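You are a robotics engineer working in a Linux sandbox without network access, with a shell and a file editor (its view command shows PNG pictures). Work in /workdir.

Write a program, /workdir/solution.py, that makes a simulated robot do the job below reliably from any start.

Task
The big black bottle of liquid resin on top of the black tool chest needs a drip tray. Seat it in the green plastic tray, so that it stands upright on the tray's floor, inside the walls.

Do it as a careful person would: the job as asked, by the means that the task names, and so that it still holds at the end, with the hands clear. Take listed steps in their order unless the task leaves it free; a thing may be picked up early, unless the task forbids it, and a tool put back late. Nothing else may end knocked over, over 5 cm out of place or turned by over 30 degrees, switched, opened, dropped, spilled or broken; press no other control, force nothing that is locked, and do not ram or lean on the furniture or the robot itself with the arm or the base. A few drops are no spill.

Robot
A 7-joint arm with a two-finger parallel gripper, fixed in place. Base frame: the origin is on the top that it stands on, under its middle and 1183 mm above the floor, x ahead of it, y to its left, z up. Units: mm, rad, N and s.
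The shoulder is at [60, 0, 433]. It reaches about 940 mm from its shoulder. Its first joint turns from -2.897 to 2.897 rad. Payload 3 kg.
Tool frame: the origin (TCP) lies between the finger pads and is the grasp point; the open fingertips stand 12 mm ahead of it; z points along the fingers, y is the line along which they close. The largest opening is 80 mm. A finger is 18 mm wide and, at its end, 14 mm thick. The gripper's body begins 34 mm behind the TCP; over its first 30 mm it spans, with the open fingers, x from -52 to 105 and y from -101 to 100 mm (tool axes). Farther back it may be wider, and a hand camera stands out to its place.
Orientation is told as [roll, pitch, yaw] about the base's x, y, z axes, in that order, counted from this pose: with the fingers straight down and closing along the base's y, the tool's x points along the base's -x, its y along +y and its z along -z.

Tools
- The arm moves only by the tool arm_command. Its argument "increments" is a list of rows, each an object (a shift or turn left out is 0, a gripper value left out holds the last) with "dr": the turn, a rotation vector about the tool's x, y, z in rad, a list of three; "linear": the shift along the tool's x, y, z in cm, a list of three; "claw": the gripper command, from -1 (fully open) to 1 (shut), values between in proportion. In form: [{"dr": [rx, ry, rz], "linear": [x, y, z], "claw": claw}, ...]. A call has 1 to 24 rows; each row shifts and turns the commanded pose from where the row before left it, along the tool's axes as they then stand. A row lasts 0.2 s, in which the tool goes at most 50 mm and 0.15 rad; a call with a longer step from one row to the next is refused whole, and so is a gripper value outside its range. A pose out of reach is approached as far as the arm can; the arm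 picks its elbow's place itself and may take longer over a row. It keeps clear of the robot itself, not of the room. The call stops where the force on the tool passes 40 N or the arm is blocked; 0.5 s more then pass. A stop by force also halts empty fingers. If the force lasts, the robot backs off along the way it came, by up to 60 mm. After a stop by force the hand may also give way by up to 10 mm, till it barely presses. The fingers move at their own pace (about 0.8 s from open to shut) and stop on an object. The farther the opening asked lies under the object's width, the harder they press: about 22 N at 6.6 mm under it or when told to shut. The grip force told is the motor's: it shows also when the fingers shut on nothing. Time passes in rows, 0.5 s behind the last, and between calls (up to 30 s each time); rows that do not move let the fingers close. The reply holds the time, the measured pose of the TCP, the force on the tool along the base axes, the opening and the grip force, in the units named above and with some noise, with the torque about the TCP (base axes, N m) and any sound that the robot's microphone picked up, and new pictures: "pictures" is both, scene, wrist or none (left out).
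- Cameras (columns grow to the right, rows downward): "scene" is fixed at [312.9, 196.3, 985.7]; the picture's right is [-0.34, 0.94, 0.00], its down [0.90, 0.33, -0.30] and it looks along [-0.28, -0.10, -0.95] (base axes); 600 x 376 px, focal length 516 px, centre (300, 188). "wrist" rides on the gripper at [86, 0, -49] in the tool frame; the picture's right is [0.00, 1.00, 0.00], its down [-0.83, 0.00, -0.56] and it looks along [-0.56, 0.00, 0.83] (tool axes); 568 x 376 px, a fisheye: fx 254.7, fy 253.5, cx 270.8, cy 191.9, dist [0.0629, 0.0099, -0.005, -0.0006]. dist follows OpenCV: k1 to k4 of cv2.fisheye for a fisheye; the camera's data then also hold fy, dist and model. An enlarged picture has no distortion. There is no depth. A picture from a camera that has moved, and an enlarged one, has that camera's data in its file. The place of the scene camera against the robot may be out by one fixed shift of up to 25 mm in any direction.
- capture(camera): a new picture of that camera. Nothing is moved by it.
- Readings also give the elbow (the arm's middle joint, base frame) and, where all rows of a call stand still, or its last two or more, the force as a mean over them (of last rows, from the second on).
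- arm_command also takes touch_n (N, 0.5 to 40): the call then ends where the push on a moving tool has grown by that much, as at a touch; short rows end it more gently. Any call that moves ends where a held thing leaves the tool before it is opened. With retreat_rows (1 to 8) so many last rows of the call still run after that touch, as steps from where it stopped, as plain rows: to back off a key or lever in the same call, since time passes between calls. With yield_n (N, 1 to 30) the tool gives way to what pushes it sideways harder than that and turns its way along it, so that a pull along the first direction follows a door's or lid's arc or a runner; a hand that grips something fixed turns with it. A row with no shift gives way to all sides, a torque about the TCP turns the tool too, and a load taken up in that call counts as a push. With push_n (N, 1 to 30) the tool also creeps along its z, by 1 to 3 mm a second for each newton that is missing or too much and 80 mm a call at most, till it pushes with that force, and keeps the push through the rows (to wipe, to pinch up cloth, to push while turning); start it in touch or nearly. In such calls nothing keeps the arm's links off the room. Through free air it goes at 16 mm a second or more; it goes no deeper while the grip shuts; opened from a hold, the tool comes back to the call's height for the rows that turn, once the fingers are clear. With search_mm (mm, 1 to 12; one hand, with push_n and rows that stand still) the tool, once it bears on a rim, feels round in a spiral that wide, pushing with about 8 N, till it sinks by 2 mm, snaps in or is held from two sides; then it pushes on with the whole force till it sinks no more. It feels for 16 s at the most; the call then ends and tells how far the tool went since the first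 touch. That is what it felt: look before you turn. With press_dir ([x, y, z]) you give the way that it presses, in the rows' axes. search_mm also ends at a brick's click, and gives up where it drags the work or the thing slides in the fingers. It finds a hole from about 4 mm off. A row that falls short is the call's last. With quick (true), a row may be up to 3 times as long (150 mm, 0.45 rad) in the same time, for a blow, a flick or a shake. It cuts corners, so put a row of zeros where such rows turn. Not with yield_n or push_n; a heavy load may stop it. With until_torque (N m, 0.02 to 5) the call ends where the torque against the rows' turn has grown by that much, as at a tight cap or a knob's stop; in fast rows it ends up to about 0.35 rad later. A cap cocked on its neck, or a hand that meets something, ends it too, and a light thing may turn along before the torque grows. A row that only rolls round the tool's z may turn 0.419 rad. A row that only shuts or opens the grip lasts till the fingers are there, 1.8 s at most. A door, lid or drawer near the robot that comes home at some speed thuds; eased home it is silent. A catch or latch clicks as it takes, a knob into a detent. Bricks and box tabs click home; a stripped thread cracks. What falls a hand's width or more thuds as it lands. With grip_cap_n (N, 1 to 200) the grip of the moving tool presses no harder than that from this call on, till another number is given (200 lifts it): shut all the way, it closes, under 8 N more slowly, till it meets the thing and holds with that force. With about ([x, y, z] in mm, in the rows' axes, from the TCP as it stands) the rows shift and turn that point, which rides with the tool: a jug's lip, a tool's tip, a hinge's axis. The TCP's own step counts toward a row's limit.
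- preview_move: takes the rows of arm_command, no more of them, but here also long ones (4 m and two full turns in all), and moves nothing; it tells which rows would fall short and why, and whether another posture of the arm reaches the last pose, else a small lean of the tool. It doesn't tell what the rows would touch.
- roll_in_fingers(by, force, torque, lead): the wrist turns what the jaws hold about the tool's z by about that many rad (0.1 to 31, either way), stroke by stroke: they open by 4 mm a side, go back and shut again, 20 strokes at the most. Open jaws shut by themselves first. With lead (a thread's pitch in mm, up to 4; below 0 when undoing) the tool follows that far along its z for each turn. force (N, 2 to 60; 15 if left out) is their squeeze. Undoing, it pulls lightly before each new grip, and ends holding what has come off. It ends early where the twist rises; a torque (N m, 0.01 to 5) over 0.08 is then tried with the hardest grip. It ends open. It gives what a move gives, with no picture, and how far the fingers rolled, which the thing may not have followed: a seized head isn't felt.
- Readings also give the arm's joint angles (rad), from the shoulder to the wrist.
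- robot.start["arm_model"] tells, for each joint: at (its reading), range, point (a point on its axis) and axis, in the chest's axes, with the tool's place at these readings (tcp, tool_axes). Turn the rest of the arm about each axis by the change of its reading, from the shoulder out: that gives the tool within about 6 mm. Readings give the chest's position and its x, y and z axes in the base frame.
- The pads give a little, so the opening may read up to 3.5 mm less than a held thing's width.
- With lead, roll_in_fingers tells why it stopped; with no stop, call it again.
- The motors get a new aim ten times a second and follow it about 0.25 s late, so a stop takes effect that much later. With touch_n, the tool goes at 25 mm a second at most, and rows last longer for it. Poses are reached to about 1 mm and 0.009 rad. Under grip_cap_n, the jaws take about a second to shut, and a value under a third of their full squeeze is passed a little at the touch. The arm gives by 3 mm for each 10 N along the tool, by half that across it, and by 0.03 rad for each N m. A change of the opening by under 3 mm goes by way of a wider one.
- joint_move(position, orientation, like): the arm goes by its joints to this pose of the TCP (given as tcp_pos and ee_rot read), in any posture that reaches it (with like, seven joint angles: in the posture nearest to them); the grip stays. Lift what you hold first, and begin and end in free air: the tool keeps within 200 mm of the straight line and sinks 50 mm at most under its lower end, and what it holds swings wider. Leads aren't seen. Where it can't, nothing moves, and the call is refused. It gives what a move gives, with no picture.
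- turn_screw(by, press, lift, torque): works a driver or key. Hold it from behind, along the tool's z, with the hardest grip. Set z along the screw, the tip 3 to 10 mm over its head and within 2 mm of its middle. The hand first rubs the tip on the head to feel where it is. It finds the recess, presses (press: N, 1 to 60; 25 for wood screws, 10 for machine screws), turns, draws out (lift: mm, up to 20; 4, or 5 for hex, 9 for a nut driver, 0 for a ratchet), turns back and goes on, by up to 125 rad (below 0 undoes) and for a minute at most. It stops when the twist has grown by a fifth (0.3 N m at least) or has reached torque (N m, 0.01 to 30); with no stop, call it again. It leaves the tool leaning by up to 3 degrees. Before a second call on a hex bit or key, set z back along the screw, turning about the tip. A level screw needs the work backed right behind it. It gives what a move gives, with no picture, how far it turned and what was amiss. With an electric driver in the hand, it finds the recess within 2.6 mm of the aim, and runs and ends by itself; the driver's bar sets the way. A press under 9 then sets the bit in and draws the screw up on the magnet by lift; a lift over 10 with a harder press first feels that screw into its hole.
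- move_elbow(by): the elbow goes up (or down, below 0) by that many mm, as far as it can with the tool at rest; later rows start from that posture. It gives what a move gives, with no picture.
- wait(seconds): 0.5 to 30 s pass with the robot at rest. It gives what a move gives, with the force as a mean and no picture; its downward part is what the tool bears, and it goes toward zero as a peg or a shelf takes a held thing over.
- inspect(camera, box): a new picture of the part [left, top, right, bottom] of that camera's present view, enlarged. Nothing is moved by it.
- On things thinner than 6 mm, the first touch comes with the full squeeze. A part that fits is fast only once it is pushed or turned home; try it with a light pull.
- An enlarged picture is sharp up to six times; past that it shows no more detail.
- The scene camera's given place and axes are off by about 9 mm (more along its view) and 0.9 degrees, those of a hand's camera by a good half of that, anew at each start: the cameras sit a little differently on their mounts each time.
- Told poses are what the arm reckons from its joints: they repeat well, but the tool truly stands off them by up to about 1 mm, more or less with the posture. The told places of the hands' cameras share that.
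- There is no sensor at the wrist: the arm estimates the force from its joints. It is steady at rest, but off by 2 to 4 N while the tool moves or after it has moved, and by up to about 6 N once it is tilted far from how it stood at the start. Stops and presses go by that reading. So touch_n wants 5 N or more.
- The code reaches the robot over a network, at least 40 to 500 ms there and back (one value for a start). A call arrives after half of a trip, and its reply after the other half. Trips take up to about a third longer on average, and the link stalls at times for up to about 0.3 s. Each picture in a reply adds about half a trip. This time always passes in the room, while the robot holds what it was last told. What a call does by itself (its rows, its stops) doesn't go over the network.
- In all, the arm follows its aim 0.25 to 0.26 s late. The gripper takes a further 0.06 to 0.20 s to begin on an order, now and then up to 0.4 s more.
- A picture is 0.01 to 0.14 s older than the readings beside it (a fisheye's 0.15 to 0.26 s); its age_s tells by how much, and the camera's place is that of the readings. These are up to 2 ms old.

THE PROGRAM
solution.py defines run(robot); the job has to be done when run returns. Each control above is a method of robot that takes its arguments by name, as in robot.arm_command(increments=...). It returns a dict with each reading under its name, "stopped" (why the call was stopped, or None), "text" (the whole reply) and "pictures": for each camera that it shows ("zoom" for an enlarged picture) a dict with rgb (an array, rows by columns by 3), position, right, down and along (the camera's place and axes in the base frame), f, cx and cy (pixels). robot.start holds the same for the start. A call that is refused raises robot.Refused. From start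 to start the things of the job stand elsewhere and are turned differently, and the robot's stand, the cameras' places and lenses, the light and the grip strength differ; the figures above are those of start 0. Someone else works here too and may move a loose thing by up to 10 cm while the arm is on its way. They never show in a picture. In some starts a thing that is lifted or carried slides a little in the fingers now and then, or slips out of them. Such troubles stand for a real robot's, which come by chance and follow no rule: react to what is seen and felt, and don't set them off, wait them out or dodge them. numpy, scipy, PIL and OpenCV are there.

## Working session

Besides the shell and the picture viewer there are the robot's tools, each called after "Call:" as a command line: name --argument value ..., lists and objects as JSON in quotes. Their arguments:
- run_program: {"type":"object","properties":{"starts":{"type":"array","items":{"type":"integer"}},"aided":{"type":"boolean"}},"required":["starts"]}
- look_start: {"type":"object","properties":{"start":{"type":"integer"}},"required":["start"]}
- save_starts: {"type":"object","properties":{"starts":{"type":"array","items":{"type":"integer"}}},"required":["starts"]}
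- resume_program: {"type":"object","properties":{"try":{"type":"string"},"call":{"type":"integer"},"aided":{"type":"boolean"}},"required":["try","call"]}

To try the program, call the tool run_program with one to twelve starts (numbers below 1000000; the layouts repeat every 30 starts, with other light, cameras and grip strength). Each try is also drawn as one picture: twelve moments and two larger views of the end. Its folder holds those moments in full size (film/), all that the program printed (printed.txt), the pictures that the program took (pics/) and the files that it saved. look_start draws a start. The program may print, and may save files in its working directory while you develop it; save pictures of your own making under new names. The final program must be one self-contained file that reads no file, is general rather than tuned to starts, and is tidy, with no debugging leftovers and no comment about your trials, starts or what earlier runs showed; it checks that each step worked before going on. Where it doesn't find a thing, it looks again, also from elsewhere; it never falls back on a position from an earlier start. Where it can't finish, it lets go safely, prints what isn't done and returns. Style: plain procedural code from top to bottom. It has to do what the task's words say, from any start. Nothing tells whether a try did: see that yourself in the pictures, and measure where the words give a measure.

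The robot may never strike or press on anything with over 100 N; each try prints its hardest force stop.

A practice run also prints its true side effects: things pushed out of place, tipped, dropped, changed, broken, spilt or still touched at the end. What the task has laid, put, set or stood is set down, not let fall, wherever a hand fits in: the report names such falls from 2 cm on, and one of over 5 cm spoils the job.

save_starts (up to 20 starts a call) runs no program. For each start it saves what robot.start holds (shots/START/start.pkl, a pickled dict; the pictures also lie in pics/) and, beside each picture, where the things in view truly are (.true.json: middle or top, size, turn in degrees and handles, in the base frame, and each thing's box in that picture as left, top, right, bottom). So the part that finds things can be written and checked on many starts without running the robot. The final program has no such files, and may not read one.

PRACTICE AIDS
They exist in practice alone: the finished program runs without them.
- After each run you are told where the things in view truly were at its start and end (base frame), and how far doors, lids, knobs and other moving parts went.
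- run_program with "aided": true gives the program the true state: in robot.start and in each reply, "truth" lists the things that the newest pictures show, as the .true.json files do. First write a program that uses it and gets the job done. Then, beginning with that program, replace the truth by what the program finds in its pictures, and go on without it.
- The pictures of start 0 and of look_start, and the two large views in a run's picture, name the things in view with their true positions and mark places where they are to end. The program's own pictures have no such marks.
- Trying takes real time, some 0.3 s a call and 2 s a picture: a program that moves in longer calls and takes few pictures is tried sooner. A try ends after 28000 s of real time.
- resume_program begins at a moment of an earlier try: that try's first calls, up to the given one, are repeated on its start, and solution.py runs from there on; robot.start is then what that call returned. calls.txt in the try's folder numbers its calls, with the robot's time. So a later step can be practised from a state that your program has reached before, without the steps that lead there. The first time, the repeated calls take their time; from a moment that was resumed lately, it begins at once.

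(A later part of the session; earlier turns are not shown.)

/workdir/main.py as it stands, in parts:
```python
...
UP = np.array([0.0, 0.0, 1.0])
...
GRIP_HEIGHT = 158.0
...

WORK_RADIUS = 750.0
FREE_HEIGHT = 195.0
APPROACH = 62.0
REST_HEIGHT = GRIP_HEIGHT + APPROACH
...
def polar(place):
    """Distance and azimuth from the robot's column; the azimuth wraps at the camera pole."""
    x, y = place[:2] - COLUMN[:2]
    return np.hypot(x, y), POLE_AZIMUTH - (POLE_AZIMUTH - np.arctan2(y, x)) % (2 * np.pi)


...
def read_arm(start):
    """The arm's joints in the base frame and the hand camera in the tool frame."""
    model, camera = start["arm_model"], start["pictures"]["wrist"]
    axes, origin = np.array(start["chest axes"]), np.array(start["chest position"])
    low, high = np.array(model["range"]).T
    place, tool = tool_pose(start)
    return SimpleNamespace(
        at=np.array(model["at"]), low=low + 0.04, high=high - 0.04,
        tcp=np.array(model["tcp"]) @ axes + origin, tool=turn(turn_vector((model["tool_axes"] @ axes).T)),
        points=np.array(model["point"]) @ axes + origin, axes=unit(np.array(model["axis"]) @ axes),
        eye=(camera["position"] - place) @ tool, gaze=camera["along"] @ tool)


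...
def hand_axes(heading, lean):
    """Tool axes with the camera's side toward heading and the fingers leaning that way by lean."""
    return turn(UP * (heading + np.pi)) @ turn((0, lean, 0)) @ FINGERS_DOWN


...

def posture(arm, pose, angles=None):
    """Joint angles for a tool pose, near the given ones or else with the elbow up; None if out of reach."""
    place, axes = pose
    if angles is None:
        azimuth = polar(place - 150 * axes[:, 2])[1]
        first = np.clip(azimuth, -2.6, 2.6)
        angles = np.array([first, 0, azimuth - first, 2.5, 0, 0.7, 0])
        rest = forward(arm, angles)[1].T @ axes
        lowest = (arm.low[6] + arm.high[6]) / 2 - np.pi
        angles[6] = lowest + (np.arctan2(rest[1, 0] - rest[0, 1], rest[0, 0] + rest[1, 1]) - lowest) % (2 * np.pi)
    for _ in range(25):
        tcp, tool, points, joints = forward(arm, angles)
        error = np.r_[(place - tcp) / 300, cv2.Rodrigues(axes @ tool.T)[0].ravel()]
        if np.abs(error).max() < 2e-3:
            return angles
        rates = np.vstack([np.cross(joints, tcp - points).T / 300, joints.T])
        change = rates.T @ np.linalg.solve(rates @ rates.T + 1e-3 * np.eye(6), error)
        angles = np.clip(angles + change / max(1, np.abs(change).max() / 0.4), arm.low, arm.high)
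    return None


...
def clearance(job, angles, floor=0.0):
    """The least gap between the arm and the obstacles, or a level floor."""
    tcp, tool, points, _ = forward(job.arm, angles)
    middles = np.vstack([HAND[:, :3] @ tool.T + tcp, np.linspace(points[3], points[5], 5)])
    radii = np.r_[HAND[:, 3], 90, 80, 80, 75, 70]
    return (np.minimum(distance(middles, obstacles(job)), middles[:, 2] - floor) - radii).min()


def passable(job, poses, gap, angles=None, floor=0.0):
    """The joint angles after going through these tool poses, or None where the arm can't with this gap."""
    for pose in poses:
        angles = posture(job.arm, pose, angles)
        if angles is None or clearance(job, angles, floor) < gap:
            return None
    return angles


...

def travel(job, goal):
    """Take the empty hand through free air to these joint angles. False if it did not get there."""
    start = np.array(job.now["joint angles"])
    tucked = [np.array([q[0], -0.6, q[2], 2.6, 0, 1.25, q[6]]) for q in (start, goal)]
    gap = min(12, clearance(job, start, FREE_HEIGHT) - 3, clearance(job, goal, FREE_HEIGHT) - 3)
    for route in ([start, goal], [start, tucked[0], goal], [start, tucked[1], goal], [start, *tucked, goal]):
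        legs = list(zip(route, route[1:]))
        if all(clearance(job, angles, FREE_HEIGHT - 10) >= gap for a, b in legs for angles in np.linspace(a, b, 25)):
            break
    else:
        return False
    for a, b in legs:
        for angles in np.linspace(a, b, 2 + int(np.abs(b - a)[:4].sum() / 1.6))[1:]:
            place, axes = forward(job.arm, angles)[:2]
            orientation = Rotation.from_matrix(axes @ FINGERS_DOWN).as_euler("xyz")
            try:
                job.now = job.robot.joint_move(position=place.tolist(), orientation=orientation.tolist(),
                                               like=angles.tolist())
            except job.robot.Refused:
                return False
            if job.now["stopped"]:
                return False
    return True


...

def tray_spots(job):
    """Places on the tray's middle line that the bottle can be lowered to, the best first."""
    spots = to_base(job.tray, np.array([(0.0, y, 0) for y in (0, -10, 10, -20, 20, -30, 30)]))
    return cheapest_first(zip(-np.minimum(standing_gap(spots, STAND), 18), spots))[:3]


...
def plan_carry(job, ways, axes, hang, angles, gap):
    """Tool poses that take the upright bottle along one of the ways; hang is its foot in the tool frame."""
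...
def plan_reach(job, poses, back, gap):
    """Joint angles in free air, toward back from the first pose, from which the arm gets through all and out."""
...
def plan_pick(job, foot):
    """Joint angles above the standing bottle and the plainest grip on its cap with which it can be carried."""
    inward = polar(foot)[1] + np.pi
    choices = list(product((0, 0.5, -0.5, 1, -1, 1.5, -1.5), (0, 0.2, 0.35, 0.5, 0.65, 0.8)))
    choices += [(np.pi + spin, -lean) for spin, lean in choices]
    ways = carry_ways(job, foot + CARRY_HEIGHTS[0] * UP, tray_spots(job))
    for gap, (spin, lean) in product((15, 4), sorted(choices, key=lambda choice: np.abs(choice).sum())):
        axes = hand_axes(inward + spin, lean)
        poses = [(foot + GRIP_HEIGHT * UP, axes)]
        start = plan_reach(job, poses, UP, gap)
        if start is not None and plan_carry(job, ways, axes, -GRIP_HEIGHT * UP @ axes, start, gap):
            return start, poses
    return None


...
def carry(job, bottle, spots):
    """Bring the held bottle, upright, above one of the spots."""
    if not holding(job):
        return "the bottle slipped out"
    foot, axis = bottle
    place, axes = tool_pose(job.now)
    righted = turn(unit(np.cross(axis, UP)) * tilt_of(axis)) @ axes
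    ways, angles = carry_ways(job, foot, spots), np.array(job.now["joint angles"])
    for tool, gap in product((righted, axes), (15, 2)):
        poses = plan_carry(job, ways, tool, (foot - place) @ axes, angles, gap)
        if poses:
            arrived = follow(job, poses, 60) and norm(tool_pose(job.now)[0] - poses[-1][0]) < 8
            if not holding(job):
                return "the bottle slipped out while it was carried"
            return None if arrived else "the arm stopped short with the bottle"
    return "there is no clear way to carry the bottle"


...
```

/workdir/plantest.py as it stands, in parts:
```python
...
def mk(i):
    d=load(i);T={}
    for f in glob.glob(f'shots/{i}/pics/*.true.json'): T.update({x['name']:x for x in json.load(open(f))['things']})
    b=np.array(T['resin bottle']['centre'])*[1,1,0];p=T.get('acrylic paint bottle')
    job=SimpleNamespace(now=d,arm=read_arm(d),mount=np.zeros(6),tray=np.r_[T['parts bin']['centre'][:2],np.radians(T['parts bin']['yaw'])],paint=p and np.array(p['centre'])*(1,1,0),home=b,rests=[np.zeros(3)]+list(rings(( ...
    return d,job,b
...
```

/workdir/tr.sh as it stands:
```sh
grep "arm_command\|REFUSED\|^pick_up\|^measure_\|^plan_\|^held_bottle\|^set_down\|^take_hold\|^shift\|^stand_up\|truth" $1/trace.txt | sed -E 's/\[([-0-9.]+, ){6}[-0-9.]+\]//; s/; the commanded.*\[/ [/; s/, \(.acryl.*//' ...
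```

View /tmp/o.png

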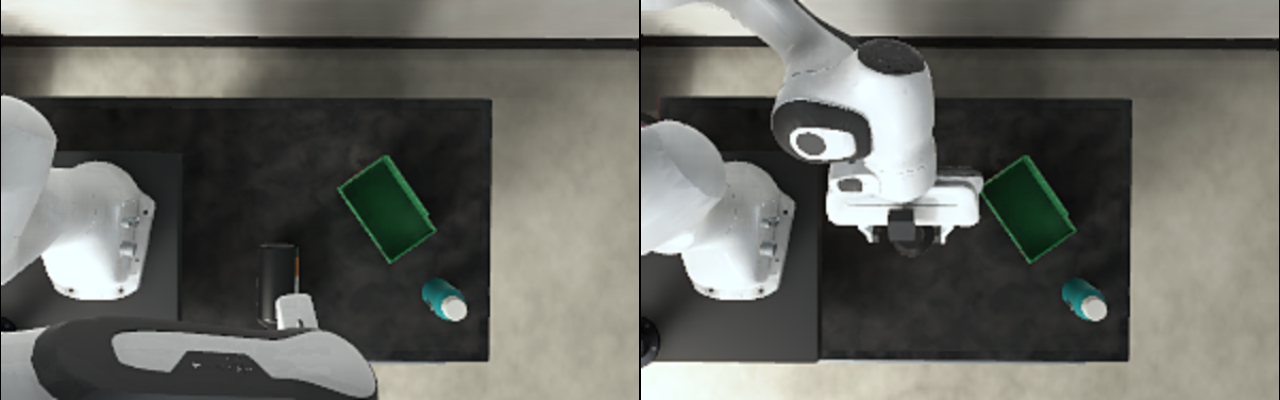

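```bash
cd /workdir && cp main.py main_v4.py && python3 - <<'E'
s=open('main.py').read()
def rep(a,b,n=1):
    global s
    assert s.count(a)==n,(a,s.count(a))
    s=s.replace(a,b)
rep('''def travel(job, goal):
    """Take the empty hand through free air to these joint angles. False if it did not get there."""
    start = np.array(job.now["joint angles"])
    tucked = [np.array([q[0], -0.6, q[2], 2.6, 0, 1.25, q[6]]) for q in (start, goal)]
    gap = min(12, clearance(job, start, FREE_HEIGHT) - 3, clearance(job, goal, FREE_HEIGHT) - 3)
    for route in ([start, goal], [start, tucked[0], goal], [start, tucked[1], goal], [start, *tucked, goal]):
        legs = list(zip(route, route[1:]))
        if all(clearance(job, angles, FREE_HEIGHT - 10) >= gap for a, b in legs for angles in np.linspace(a, b, 25)):
            break
    else:
        return False
    for a, b in legs:
''','''def travel(job, goal):
    """Take the empty hand through free air to these joint angles. False if it did not get there."""
    legs = plan_travel(job, np.array(job.now["joint angles"]), goal)
    if legs is None:
        return False
    for a, b in legs:
''')
rep('''def tray_spots(job):
''','''def plan_travel(job, start, goal):
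    """Legs in joint space that keep the hand above all things: direct, with the arm tucked in, or by a detour."""
    tucked = [np.array([q[0], -0.6, q[2], 2.6, 0, 1.25, q[6]]) for q in (start, goal)]
    scatter = np.random.default_rng(0).normal(size=(200, 1, 7)) * np.linspace(0.1, 0.7, 200)[:, None, None]
    detours = np.clip((start + goal) / 2 + scatter, job.arm.low + JOINT_MARGIN, job.arm.high - JOINT_MARGIN)
    gap = min(12, clearance(job, start, FREE_HEIGHT) - 3, clearance(job, goal, FREE_HEIGHT) - 3)
    for stops in ([], tucked[:1], tucked[1:], tucked, *detours):
        legs = list(zip([start, *stops], [*stops, goal]))
        if all(clearance(job, angles, FREE_HEIGHT - 10) >= gap for a, b in legs for angles in np.linspace(a, b, 25)):
            return legs
    return None


def tray_spots(job):
''')
rep("low=low + 0.04, high=high - 0.04,","low=low, high=high,")
rep("WORK_RADIUS = 750.0\n","WORK_RADIUS = 750.0\nJOINT_MARGIN = 0.05\n")
rep("def posture(arm, pose, angles=None):","def posture(arm, pose, angles, margin):")
rep("0.4), arm.low, arm.high)","0.4), arm.low + margin, arm.high - margin)")
rep('''    """The joint angles after going through these tool poses, or None where the arm can't with this gap."""
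    for pose in poses:
        angles = posture(job.arm, pose, angles)
''','''    """The joint angles after these tool poses, or None. A small gap also lets the joints nearer to their limits."""
    for pose in poses:
        angles = posture(job.arm, pose, angles, JOINT_MARGIN * min(0.2 + gap / 8, 1))
''')
rep('''    for gap, (spin, lean) in product((15, 4), sorted(choices, key=lambda choice: np.abs(choice).sum())):
        axes = hand_axes(inward + spin, lean)
        poses = [(foot + GRIP_HEIGHT * UP, axes)]
        start = plan_reach(job, poses, UP, gap)
        if start is not None and plan_carry(job, ways, axes, -GRIP_HEIGHT * UP @ axes, start, gap):
''','''    choices.sort(key=lambda choice: np.abs(choice).sum())
    for (gap, allowed), (spin, lean) in product(((15, ways[:1]), (15, ways), (5, ways)), choices):
        axes = hand_axes(inward + spin, lean)
        poses = [(foot + GRIP_HEIGHT * UP, axes)]
        start = plan_reach(job, poses, UP, gap)
        if start is not None and plan_carry(job, allowed, axes, -GRIP_HEIGHT * UP @ axes, start, gap):
''')
rep("product((righted, axes), (15, 2))","product((righted, axes), (15, 1))")
open('main.py','w').write(s)
E
grep -n "def off\|groups\|def tr" off.py | head; cat off.py; python3 plantest.py | cut -c1-200
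```

```text
4:def tr(e,n):
7:def groups(log,name):
17:    g=groups(log,'measure_tray')[0][:3]
24:    for g in groups(log,'measure_bottle'):
30:    for g in groups(log,'pick_up'):
33:    for g in groups(log,'bring_over_tray'):
import pickle,glob,sys,numpy as np
from main import *
np.set_printoptions(precision=2,suppress=True,linewidth=200)
def tr(e,n):
    for x in e['truth'] or []:
        if x['name'].startswith(n): return x
def groups(log,name):
    G=[];cur=[]
    for i,e in enumerate(log):
        if name in e['stack'] and 'wrist_view' in e['stack']: cur.append(i)
        elif cur: G.append(cur);cur=[]
    if cur:G.append(cur)
    return G
if __name__=='__main__':
  for d in sorted(glob.glob(sys.argv[1])):
    log=pickle.load(open(d+'/log.pkl','rb'))
    g=groups(log,'measure_tray')[0][:3]
    views=[make_view(log[i]['pic'],np.zeros(6)) for i in g]
    near=blob_place(views[0],'green',35,3000)
    p0,m0=fit_tray(views,near)
    pose,mount=calibrate(views,p0)
    t=tr(log[g[0]],'parts')
    print(d,'tray err',p0[:2]-t['centre'][:2],pose[:2]-t['centre'][:2],'mount',mount*[1,1,1,1000,1000,1000],m0,overlap_rater([mounted(v,mount) for v in views],'green',TRAY,pose)([pose]))
    for g in groups(log,'measure_bottle'):
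        views=[make_view(log[i]['pic'],mount) for i in g[:2]]
        t=tr(log[g[0]],'resin');c=np.array(t['centre'])
        gs=bottle_guesses(views,c,220,False)
        b,m=refine_bottle(views,gs[0][0],3,.06)
        print('   ',g,c,t['tilt'],'upright err',gs[0][0][0][:2]-c[:2],'%.2f %.2f'%(gs[0][1],gs[1][1]),'free',b[0]+88*b[1]-c,b[1],'%.2f'%m)
    for g in groups(log,'pick_up'):
        v=make_view(log[g[0]]['pic'],mount);c=np.array(tr(log[g[0]],'resin')['centre'])
        b,m=refine_bottle([v],(c*(1,1,0),UP),4,0);print('    pick',b[0][:2]-c[:2],'%.2f'%m)
    for g in groups(log,'bring_over_tray'):
      for i in g:
        v=make_view(log[i]['pic'],mount);t=tr(log[i],'resin');c=np.array(t['centre'])
        b,m=refine_bottle([v],(np.array(log[i]['now']['tcp_pos'])-158*UP,UP),4,.1);print('    held',b[0]+88*b[1]-c,b[1],t['tilt'],'%.2f'%m)
0 paint [455. 269.   0.] None 0.35 [ 45  45  45  45  45  45  45  45  45  45 100 100 100 100 100 100 100 100] 0.2s
1 paint None None 0.5 [ 45  45  45  45  45  45 100 100 100 100 100 100 100] 0.1s
2 paint None [ 125.38 -316.5     0.  ] 0.5 [ 45  45  45  45  45  45 100 100 100 100 100 100 100] 0.1s
3 paint [ 498. -232.    0.] None 0.5 [ 45  45  45  45  45  45  45  45  45  45  45  45  45  45  45  45  45  45  45 100 100 100 100 100 100] 0.2s
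4 paint None None 0.65 [ 45  45 100 100 100 100 100 100 100] 0.1s
5 paint [409.  81.   0.] [425.38  90.3    0.  ] 0.5 [ 45  45  45  45  45  45  45  45  45  45  45  45  45  45  45  45  45  45  45  45  45  45  45  45  45  45  45  45 100 100 100 100 100 100] 0.2s
6 paint [ 514. -232.    0.] [ 508.29 -216.38    0.  ] 0.35 [ 45  45  45  45 100 100 100 100 100 100 100 100 100] 0.2s
7 paint None [469.73 -75.34   0.  ] 0.65 [ 45  45  45  45  45  45  45 100 100 100 100 100 100 100 100 100] 0.1s
8 paint [465. 137.   0.] [461.83 139.68   0.  ] 0.8 [ 45  45  45  45  45  45  45  45  45  45  45  45  45  45  45 100 100 100 100 100] 0.2s
9 paint [ 473. -180.    0.] [ 455.66 -160.99    0.  ] 0.65 [ 45  45  45  45  45  45  45  45  45  45  45  45  45  45  45  45  45 100 100 100 100 100] 0.2s
10 paint [-132. -496.    0.] [-124.72 -487.04    0.  ] 0.35 [ 45  45  45  45  45  45  45  45  45  45 100 100 100 100 100 100 100] 0.2s
11 paint None [554.09 213.95   0.  ] 0.65 [ 45  45  45  45  45  45  45  45  45  45  45  45  45 100 100 100 100 100 100] 0.2s
12 paint [ 215. -543.    0.] [ 188.19 -557.24    0.  ] 0.2 [ 45  45  45  45  45  45  45  45 100 100 100 100 100 100] 0.1s
13 paint [-182. -404.    0.] [-170.37 -407.94    0.  ] 0.65 [ 45  45  45  45  45  45  45  45  45 100 100 100 100 100 100 100] 0.2s
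14 paint None [347.74 238.13   0.  ] 0.5 [ 45  45  45  45  45  45  45  45  45 100 100 100 100 100 100 100 100] 0.1s
15 paint None [229.18 -81.03   0.  ] 0.5 [ 45  45 125 125 125 125 125 125 125 125 125 125 125 125 125 125 125 125 125 125 125 125 125 125 125 125 125 125 125 125 125 125 125 125 125 125 125 125 125 12
 125 125 125 125 125 125 125 125 125 125 125 125 125 125 125 125 125 125 125 125 125] 0.5s
16 paint [ 213. -541.    0.] [ 207.16 -545.04    0.  ] 0.5 [ 45  45  45  45  45  45 100 100 100 100 100 100] 0.1s
17 paint [475. 358.   0.] None 0.2 [ 45  45  45  45  45  45 100 100 100 100 100 100 100] 0.1s
18 paint None [ 209.68 -589.22    0.  ] 0.2 [ 45  45  45  45  45  45  45  45  45  45 100 100 100 100 100] 0.1s
19 paint None [531.32 337.72   0.  ] 0.35 [ 45  45  45  45  45  45  45  45  45 100 100 100 100 100 100 100] 0.1s
20 paint None [585.68 273.34   0.  ] 0.5 [ 45  45  45  45  45  45  45 100 100 100 100 100 100 100 100] 0.2s
21 paint None [448.1  284.67   0.  ] 0.0 [ 45  45  45 100 100 100 100 100 100 100 100] 0.1s
22 paint None [-131.89 -369.29    0.  ] 0.65 [ 45  45  45  45  45  45  45 100 100 100 100 100 100 100 100 100] 0.4s
23 paint None [423.81 306.3    0.  ] 0.5 [ 45  45  45  45  45  45  45  45  45 100 100 100 100 100 100] 0.2s
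24 paint [ 121. -449.    0.] [ 107.67 -436.15    0.  ] 0.5 [ 45  45  45  45  45  45  45  45  45  45  45 100 100 100 100 100 100 100] 0.3s
25 paint [ 323. -416.    0.] [ 323.48 -412.95    0.  ] 0.5 [ 45  45  45  45  45  45  45  45  45  45  45  45  45  45  45 100 100 100 100 100 100] 0.2s
26 paint None [493.11 295.75   0.  ] 0.35 [ 45  45  45  45  45  45  45  45 100 100 100 100 100 100 100] 0.1s
27 paint [378. 191.   0.] [391.55 191.53   0.  ] 0.5 [ 45  45  45  45  45  45  45 100 100 100 100 100 100] 0.2s
28 paint [ -96. -573.    0.] [-105.98 -541.94    0.  ] 0.65 [ 45  45  45  45  45  45  45  45  45 100 100 100 100 100 100 100] 0.2s
29 paint [314. 198.   0.] [315.37 197.26   0.  ] 0.5 [ 45  45  45  45  45  45  45  45 100 100 100 100 100] 0.2s
```

```bash
cd /workdir && python3 - <<'E'
import cv2,numpy as np
a=cv2.imread('/tmp/o.png');h=a.shape[0]//5;w=a.shape[1]//6
t=a[2*h:3*h,3*w:4*w]
s=cv2.imread('shots/15/pics/000_scene.png')
t=cv2.resize(t,(752,752));s=cv2.resize(s,None,fx=2,fy=2)
cv2.imwrite('/tmp/o2.png',np.hstack([t,s]))
E
python3 -c "
from plantest import *
d,job,b=mk(15);print(b,job.tray,job.paint,polar(b),polar(job.tray))"; ls runs | grep start15
```

```text
[-264.   23.    0.] [361.   210.    -2.88] None (np.float64(324.81533215043896), np.float64(-3.212461425707459)) (np.float64(367.0163484097132), np.float64(0.6091634656607725))
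007_start15
```

View /tmp/o2.png

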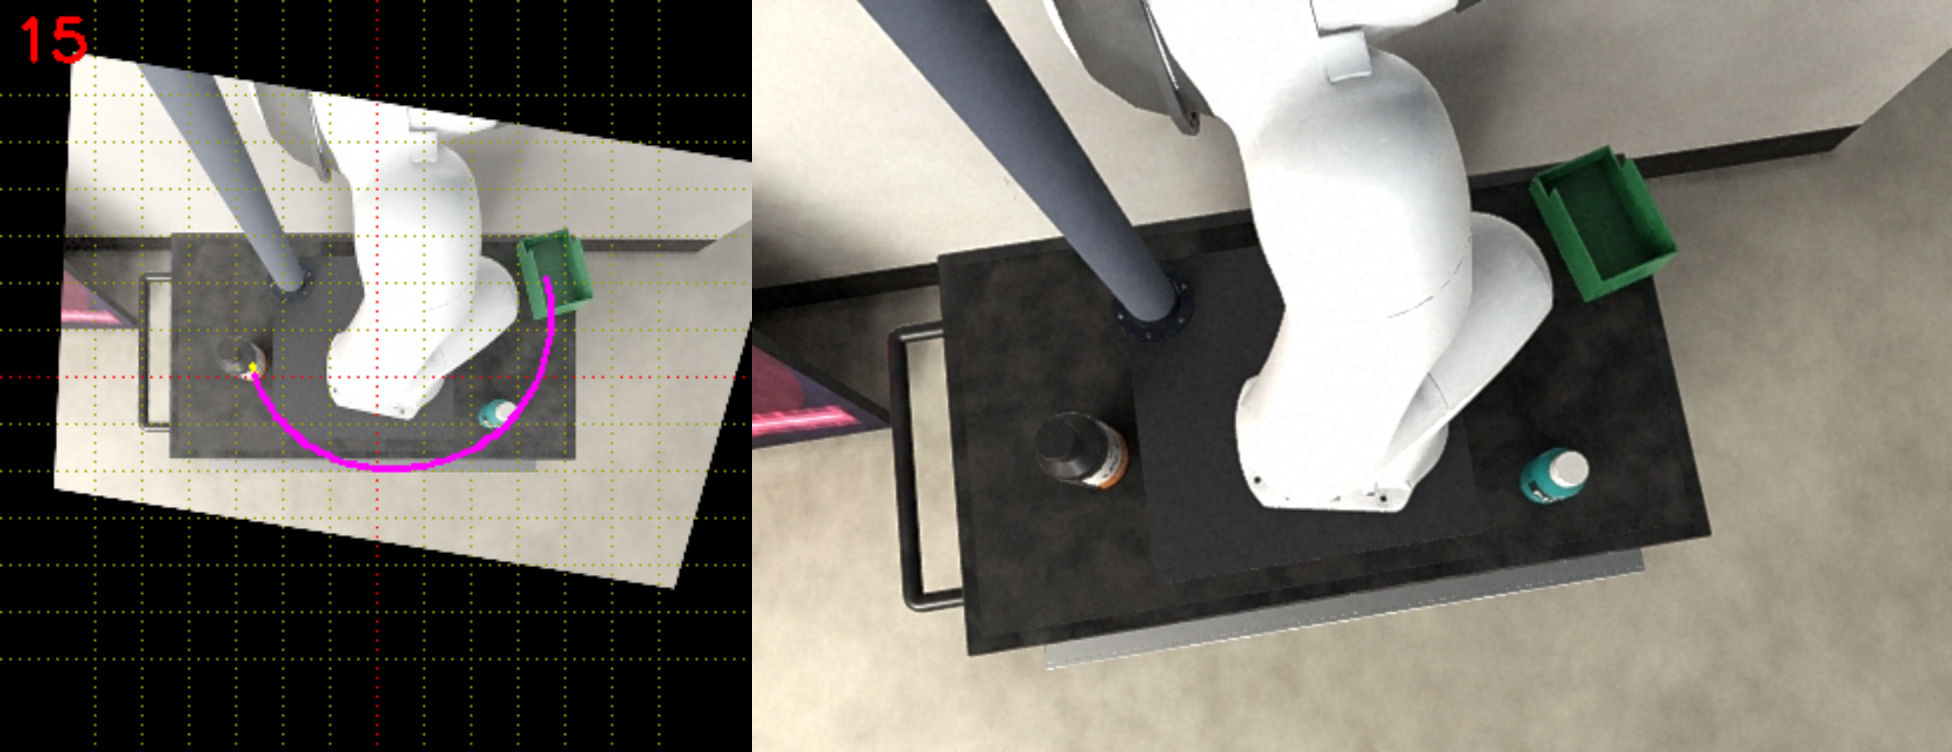

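```bash
cd /workdir && for s in 20; do echo == $s; cat runs/012_start$s/printed.txt | tail -15; sh tr.sh runs/012_start$s 170 | grep -v "measure_tray" | sed -n 8,60p; done; grep "^refine_bottle (view[0-9]*,view[0-9]*).* 3 0.06" runs/012_start20/trace.txt | sed 's/.*->//' | head -40
```

```text
== 20
Setback: drill tip
Setback: the hand can't get at the fallen bottle
Setback: the hand can't get at the fallen bottle
Setback: the hand can't get at the fallen bottle
Setback: the hand can't get at the fallen bottle
Setback: the fingers did not close on the bottle as they should
Setback: the hand can't get at the fallen bottle
Setback: the hand can't get at the fallen bottle
Setback: the hand can't get at the fallen bottle
Setback: the hand can't get at the fallen bottle
Setback: the fingers did not close on the bottle as they should
Setback: the hand can't get at the fallen bottle
Not done, the bottle is not seated in the tray: the hand can't get at the fallen bottle.
  truth [('resin', [314.0, -38.0, 88.0], 69.0, 0), ('parts', [218.0, 206.0, 38.0], -149.0, 0)
  > arm_command 13 29.6 [314.6, -37.7, 157.3] [0.1, 0.0, -0.4] 80.1 0.1   []
  > arm_command 3 31.3 [314.5, -38.0, 157.3] [-0.6, -0.9, -0.5] 38.9 32.8   []
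take_hold  ([314.17 -38.17   0.  ],[0. 0. 1.]) [-0.15 -0.22 -0.    2.94 -0.    0.78 -0.  ] (([314.47 -38.52 158.  ],z[-0.34  0.05 -0.94])) 19.80 -> None [0.2s]
  > arm_command 4 33.0 [314.6, -37.9, 202.3] [0.4, 0.4, -5.6] 38.9 32.5   []
pick_up  ([314.17 -38.17   0.  ],[0. 0. 1.]) -> None [0.5s]
  > arm_command 7 35.4 [345.9, 28.5, 202.6] [0.4, -0.1, -5.2] 38.9 33.1   []
  > arm_command 6 37.3 [346.8, 28.6, 158.4] [1.6, 1.8, -5.5] 38.9 33.2   []
  > arm_command 10 40.4 [370.0, -72.7, 147.9] [0.1, 1.9, -6.5] 38.9 33.1   []
  > arm_command 3 42.1 [369.9, -72.9, 147.5] [0.0, 0.2, -1.5] 80.1 0.1   []
  > arm_command 6 46.9 [369.8, -71.8, 220.3] [1.5, 0.6, 0.5] 80.1 0.0   []
  truth [('resin', [624.0, -554.0, -1147.0], 25.0, 90), ('parts', [218.0, 206.0, 38.0], -149.0, 0)]
measure_bottle  [369.8 -71.8 220.3] -> None [11.5s]
measure_bottle  [314.17 -38.17   0.  ] -> None [12.4s]
  truth [('resin', [624.0, -554.0, -1147.0], 25.0, 90), ('parts', [218.0, 206.0, 38.0], -149.0, 0)
  truth [('resin', [624.0, -554.0, -1147.0], 25.0, 90), ('parts', [218.0, 206.0, 38.0], -149.0, 0)]
measure_bottle  [196.64 208.18 134.7 ] -> ([263.03 148.52  47.98],[-0.48  0.85  0.22]) [13.2s]
  truth [('resin', [624.0, -554.0, -1147.0], 25.0, 90), ('parts', [218.0, 206.0, 38.0], -149.0, 0)
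  truth [('resin', [624.0, -554.0, -1147.0], 25.0, 90), ('parts', [218.0, 206.0, 38.0], -149.0, 0)]
  truth [('resin', [624.0, -554.0, -1147.0], 25.0, 90), ('parts', [218.0, 206.0, 38.0], -149.0, 0)
plan_righting  ([263.03 148.52  47.98],[-0.48  0.85  0.22]) -> None [0.0s]
plan_shift  ([263.03 148.52  47.98],[-0.48  0.85  0.22]) -> None [0.3s]
shift_into_open  ([263.03 148.52  47.98],[-0.48  0.85  0.22]) -> the hand can't get at the fallen bottle [0.3s]
stand_up  ([263.03 148.52  47.98],[-0.48  0.85  0.22]) -> the hand can't get at the fallen bottle [0.3s]
measure_bottle  [340.  173.2 270.1] -> ([263.85 141.05  49.05],[-0.49  0.86  0.12]) [10.2s]
  truth [('resin', [624.0, -554.0, -1147.0], 25.0, 90), ('parts', [218.0, 206.0, 38.0], -149.0, 0)]
  truth [('resin', [624.0, -554.0, -1147.0], 25.0, 90), ('parts', [218.0, 206.0, 38.0], -149.0, 0)
plan_righting  ([263.85 141.05  49.05],[-0.49  0.86  0.12]) -> None [0.0s]
plan_shift  ([263.85 141.05  49.05],[-0.49  0.86  0.12]) -> None [0.2s]
shift_into_open  ([263.85 141.05  49.05],[-0.49  0.86  0.12]) -> the hand can't get at the fallen bottle [0.2s]
stand_up  ([263.85 141.05  49.05],[-0.49  0.86  0.12]) -> the hand can't get at the fallen bottle [0.2s]
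measure_bottle  [338.1 174.6 270.4] -> ([266.14 144.11  46.53],[-0.48  0.87  0.13]) [10.0s]
  truth [('resin', [624.0, -554.0, -1147.0], 25.0, 90), ('parts', [218.0, 206.0, 38.0], -149.0, 0)]
  truth [('resin', [624.0, -554.0, -1147.0], 25.0, 90), ('parts', [218.0, 206.0, 38.0], -149.0, 0)
plan_righting  ([266.14 144.11  46.53],[-0.48  0.87  0.13]) -> None [0.0s]
plan_shift  ([266.14 144.11  46.53],[-0.48  0.87  0.13]) -> None [0.3s]
shift_into_open  ([266.14 144.11  46.53],[-0.48  0.87  0.13]) -> the hand can't get at the fallen bottle [0.3s]
stand_up  ([266.14 144.11  46.53],[-0.48  0.87  0.13]) -> the hand can't get at the fallen bottle [0.3s]
measure_bottle  [339.7 172.8 270.5] -> ([265.54 146.12  44.2 ],[-0.49  0.86  0.13]) [12.1s]
  truth [('resin', [624.0, -554.0, -1147.0], 25.0, 90), ('parts', [218.0, 206.0, 38.0], -149.0, 0)]
  truth [('resin', [624.0, -554.0, -1147.0], 25.0, 90), ('parts', [218.0, 206.0, 38.0], -149.0, 0)
plan_righting  ([265.54 146.12  44.2 ],[-0.49  0.86  0.13]) -> None [0.0s]
plan_shift  ([265.54 146.12  44.2 ],[-0.49  0.86  0.13]) -> None [0.3s]
shift_into_open  ([265.54 146.12  44.2 ],[-0.49  0.86  0.13]) -> the hand can't get at the fallen bottle [0.3s]
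stand_up  ([265.54 146.12  44.2 ],[-0.49  0.86  0.13]) -> the hand can't get at the fallen bottle [0.3s]
measure_bottle  [339.  173.3 270.6] -> None [10.9s]
measure_bottle  [265.54 146.12  44.2 ] -> ([264.44 141.75 111.76],[-0.54  0.84 -0.08]) [10.0s]
  truth [('resin', [624.0, -554.0, -1147.0], 25.0, 90), ('parts', [218.0, 206.0, 38.0], -149.0, 0)]
  truth [('resin', [624.0, -554.0, -1147.0], 25.0, 90), ('parts', [218.0, 206.0, 38.0], -149.0, 0)
plan_righting  ([264.44 141.75 111.76],[-0.54  0.84 -0.08]) -> None [0.0s]
plan_shift  ([264.44 141.75 111.76],[-0.54  0.84 -0.08]) -> ([ 0.9  -0.17 -0.01  2.89  0.01  0.69 -1.25],(([224.67 205.53 110.88],z[-0.17 -0.2  -0.97]),([224.67 205.53 15
  > arm_command 23 275.9 [225.5, 203.6, 111.0] [1.1, 0.3, -0.5] 80.1 0.0   []
  > arm_command 3 278.0 [225.5, 203.6, 111.1] [1.1, 0.3, -0.3] 0.0 25.7   []
 (([313.35 -38.5    1.87],[0.01 0.   1.  ]),0.70) [0.2s]
 (([ 296.47 -111.14   -1.28],[0.08 0.07 0.99]),0.18) [0.3s]
 (([ 180.32 -228.45   23.93],[ 0.68  0.71 -0.19]),0.33) [0.2s]
 (([501.36  51.56  -1.86],[0.05 0.03 1.  ]),0.19) [0.2s]
 (([195.26 141.53  15.86],[ 0.86  0.5  -0.07]),0.32) [0.2s]
 (([107.56 174.14 100.13],[0.2  0.05 0.98]),0.14) [0.2s]
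 (([263.03 148.52  47.98],[-0.48  0.85  0.22]),0.43) [0.2s]
 (([320.09 202.72   1.9 ],[ 0.02 -0.02  1.  ]),0.21) [0.1s]
 (([263.85 141.05  49.05],[-0.49  0.86  0.12]),0.44) [0.1s]
 (([242.81 165.87   6.89],[-0.04  0.33  0.94]),0.27) [0.1s]
 (([266.14 144.11  46.53],[-0.48  0.87  0.13]),0.43) [0.1s]
 (([516.55 250.73   4.51],[0.05 0.2  0.98]),0.19) [0.2s]
 (([265.54 146.12  44.2 ],[-0.49  0.86  0.13]),0.44) [0.2s]
 (([228.51 219.47   3.44],[-0.   -0.05  1.  ]),0.20) [0.1s]
 (([267.54 143.8   46.11],[-0.52  0.84  0.13]),0.42) [0.1s]
 (([213.93 153.27   0.52],[-0.12 -0.09  0.99]),0.17) [0.1s]
 (([264.44 141.75 111.76],[-0.54  0.84 -0.08]),0.48) [0.1s]
 (([124.85 188.89 112.48],[-0.12  0.02  0.99]),0.18) [0.1s]
 (([263.12 151.91  57.6 ],[-0.52  0.83 -0.19]),0.44) [0.1s]
 (([322.68 195.76   5.19],[-0.09  0.18  0.98]),0.21) [0.1s]
 (([268.39 145.21  45.86],[-0.53  0.84  0.13]),0.43) [0.1s]
 (([258.99 162.73   2.98],[-0.18  0.35  0.92]),0.25) [0.1s]
 (([266.42 147.1   44.43],[-0.52  0.84  0.13]),0.42) [0.1s]
 (([247.16 170.31   1.8 ],[-0.1   0.3   0.95]),0.29) [0.1s]
 (([266.15 144.47  46.63],[-0.49  0.86  0.13]),0.43) [0.1s]
 (([312.99 215.36 -12.89],[-0.11  0.18  0.98]),0.25) [0.1s]
 (([263.69 141.16  48.63],[-0.49  0.86  0.11]),0.42) [0.1s]
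 (([280.52 270.62   0.24],[-0.02  0.05  1.  ]),0.15) [0.1s]
 (([268.32 143.41 113.89],[-0.53  0.85 -0.07]),0.44) [0.1s]
 (([ 49.2  318.6  -12.43],[-0.03 -0.03  1.  ]),0.21) [0.1s]
 (([256.31 155.96  26.3 ],[-0.48  0.82  0.3 ]),0.45) [0.1s]
 (([316.61 210.01 -14.18],[-0.15  0.22  0.96]),0.25) [0.1s]
 (([266.73 145.98  45.05],[-0.51  0.85  0.13]),0.44) [0.1s]
```

```bash
cd /workdir && for s in 13; do echo == $s; cat runs/012_start$s/printed.txt | tail -15; sh tr.sh runs/012_start$s 170 | grep -v "measure_tray\|take_hold" | sed -n 8,60p; done
```

```text
== 13
Setback: drill rim
Setback: the bottle doesn't stand in the tray yet
Setback: the bottle doesn't stand in the tray yet
Setback: the bottle doesn't stand in the tray yet
Setback: the bottle doesn't stand in the tray yet
Setback: the bottle doesn't stand in the tray yet
Setback: the bottle doesn't stand in the tray yet
Setback: the bottle doesn't stand in the tray yet
Setback: the bottle doesn't stand in the tray yet
Setback: the bottle doesn't stand in the tray yet
Setback: the bottle doesn't stand in the tray yet
Setback: the bottle doesn't stand in the tray yet
Not done, the bottle is not seated in the tray: the bottle doesn't stand in the tray yet.
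  > arm_command 24 35.9 [30.3, -377.1, 258.1] [-0.9, -0.6, -6.4] 39.9 31.0   []
  > arm_command 1 36.9 [34.2, -389.4, 258.8] [-0.9, 0.1, -5.5] 39.9 31.1   []
  > arm_command 3 38.6 [33.9, -389.5, 258.5] [-0.2, -0.3, -0.5] 79.8 0.1   []
  truth [('resin', [29.0, -292.0, 36.0], 165.0, 90), ('parts', [58.0, -522.0, 38.0], 167.0, 0)
measure_bottle  [  33.9 -389.5  258.5] -> ([   6.68 -375.89   34.25],[0.26 0.96 0.03]) [14.4s]
plan_righting  ([   6.68 -375.89   34.25],[0.26 0.96 0.03]) -> None [1.7s]
plan_shift  ([   6.68 -375.89   34.25],[0.26 0.96 0.03]) -> ([-2.37 -0.23  0.55  2.94  0.76  0.55 -0.67],(([  25.11 -303.33   41.  ],z[ 0.25 -0.04 -0.97]),([  25.11 -303.
  > arm_command 24 86.6 [9.6, -297.8, 103.4] [0.0, -0.5, -0.4] 79.8 0.0   []
  > arm_command 13 90.0 [25.0, -299.6, 40.0] [-0.3, -0.8, 1.2] 79.8 0.0   []
  > arm_command 3 91.5 [25.0, -299.6, 40.1] [-1.0, -0.6, 6.9] 71.4 30.8   []
  > arm_command 24 97.1 [19.3, -300.7, 46.2] [-0.3, 0.1, -5.0] 71.4 30.7   []
  > arm_command 16 101.0 [16.1, -299.5, 46.2] [-0.2, -1.3, -7.2] 71.4 31.1   []
  > arm_command 6 102.7 [16.2, -299.5, 40.4] [-0.5, -1.0, -4.7] 71.4 30.6  stopped in row 5: the force on the tool changed by as much as was asked []
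  > arm_command 3 104.2 [16.3, -299.5, 40.4] [0.3, -1.3, -1.1] 80.2 0.1   []
shift_into_open  ([   6.68 -375.89   34.25],[0.26 0.96 0.03]) -> None [0.6s]
stand_up  ([   6.68 -375.89   34.25],[0.26 0.96 0.03]) -> None [2.3s]
  > arm_command 13 107.6 [15.2, -299.2, 219.8] [0.6, -1.4, -0.7] 80.2 0.0   []
  truth [('resin', [6.0, -294.0, 36.0], -80.0, 90), ('parts', [58.0, -522.0, 38.0], 167.0, 0)
measure_bottle  [  15.2 -299.2  219.8] -> ([  93.35 -278.86   39.49],[-0.99 -0.16 -0.03]) [14.5s]
plan_righting  ([  93.35 -278.86   39.49],[-0.99 -0.16 -0.03]) -> None [2.5s]
plan_shift  ([  93.35 -278.86   39.49],[-0.99 -0.16 -0.03]) -> ([-1.72 -0.05  0.04  2.75 -0.05  0.7   1.34],(([  19.44 -292.3    41.8 ],z[-0.01  0.25 -0.97]),([  19.44 -2
  > arm_command 24 156.2 [20.5, -307.9, 103.1] [-0.6, -0.9, 0.1] 80.2 0.0   []
  > arm_command 13 159.6 [19.2, -292.0, 39.9] [0.8, -0.6, 1.0] 80.2 0.0   []
  > arm_command 3 161.1 [19.3, -292.2, 40.1] [1.0, -1.1, 1.0] 71.4 31.1   []
  > arm_command 14 164.7 [16.5, -301.6, 46.8] [-0.6, -0.7, -6.1] 71.4 31.0   []
  > arm_command 6 166.4 [17.2, -302.5, 40.2] [0.0, -0.2, -5.7] 71.4 31.1  stopped in row 5: the force on the tool changed by as much as was asked []
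  > arm_command 3 168.0 [17.2, -302.6, 40.3] [-0.1, -0.5, -0.7] 80.2 0.0   []
shift_into_open  ([  93.35 -278.86   39.49],[-0.99 -0.16 -0.03]) -> None [0.5s]
stand_up  ([  93.35 -278.86   39.49],[-0.99 -0.16 -0.03]) -> None [3.0s]
  > arm_command 13 171.3 [16.8, -302.1, 219.7] [-0.3, -0.1, -0.2] 80.2 0.0   []
  truth [('resin', [3.0, -297.0, 36.0], -81.0, 90), ('parts', [58.0, -522.0, 38.0], 167.0, 0)
measure_bottle  [  16.8 -302.1  219.7] -> ([  90.82 -283.15   40.68],[-0.99 -0.14 -0.02]) [15.0s]
plan_righting  ([  90.82 -283.15   40.68],[-0.99 -0.14 -0.02]) -> None [3.2s]
plan_shift  ([  90.82 -283.15   40.68],[-0.99 -0.14 -0.02]) -> ([-1.73 -0.05  0.05  2.74 -0.06  0.69  1.37],(([  16.7  -295.17   44.05],z[-0.02  0.25 -0.97]),([  16.7  -2
  > arm_command 24 224.2 [17.6, -310.9, 105.7] [-1.3, -0.8, 0.3] 80.2 0.0   []
  > arm_command 13 227.6 [16.3, -294.7, 43.9] [-0.6, -1.0, 0.9] 80.2 0.0   []
  > arm_command 3 229.6 [16.1, -295.1, 44.0] [-1.2, -1.5, 0.7] 70.7 30.6   []
  > arm_command 14 233.2 [16.4, -302.1, 47.9] [0.1, -1.3, -6.0] 70.7 30.9   []
  > arm_command 6 234.7 [16.0, -301.7, 44.1] [-1.1, -1.1, -1.5] 71.1 30.9  stopped in row 4: the force on the tool changed by as much as was asked []
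  > arm_command 3 236.3 [15.9, -301.6, 44.1] [0.1, -0.9, 0.5] 80.2 0.1   []
shift_into_open  ([  90.82 -283.15   40.68],[-0.99 -0.14 -0.02]) -> None [0.6s]
stand_up  ([  90.82 -283.15   40.68],[-0.99 -0.14 -0.02]) -> None [3.8s]
  > arm_command 13 239.6 [15.6, -300.8, 219.9] [-0.2, -0.1, -1.1] 80.2 0.0   []
  truth [('resin', [2.0, -300.0, 36.0], -81.0, 90), ('parts', [58.0, -522.0, 38.0], 167.0, 0)
measure_bottle  [  15.6 -300.8  219.9] -> ([  89.94 -285.63   39.88],[-0.99 -0.15 -0.02]) [12.1s]
plan_righting  ([  89.94 -285.63   39.88],[-0.99 -0.15 -0.02]) -> None [2.1s]
plan_shift  ([  89.94 -285.63   39.88],[-0.99 -0.15 -0.02]) -> ([-1.72 -0.04  0.05  2.73 -0.07  0.7   1.37],(([  15.9  -298.16   43.32],z[-0.02  0.25 -0.97]),([  15.9  -2
  > arm_command 24 287.8 [19.2, -314.1, 105.8] [-0.3, -0.6, 0.4] 80.2 0.0   []
  > arm_command 13 291.2 [19.4, -297.9, 43.9] [-0.9, -1.0, -0.9] 80.2 0.1   []
  > arm_command 3 292.9 [19.3, -297.8, 44.1] [-1.2, -0.9, -1.8] 71.4 31.3   []
  > arm_command 14 296.5 [17.9, -302.0, 48.4] [-0.4, -0.1, -5.2] 71.4 30.5   []
  > arm_command 6 297.9 [17.4, -301.6, 44.3] [-0.9, -1.6, -4.7] 71.4 31.4  stopped in row 3: the force on the tool changed by as much as was asked []
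  > arm_command 3 299.4 [17.5, -301.5, 44.2] [-0.6, -1.0, 0.2] 80.2 0.0   []
```

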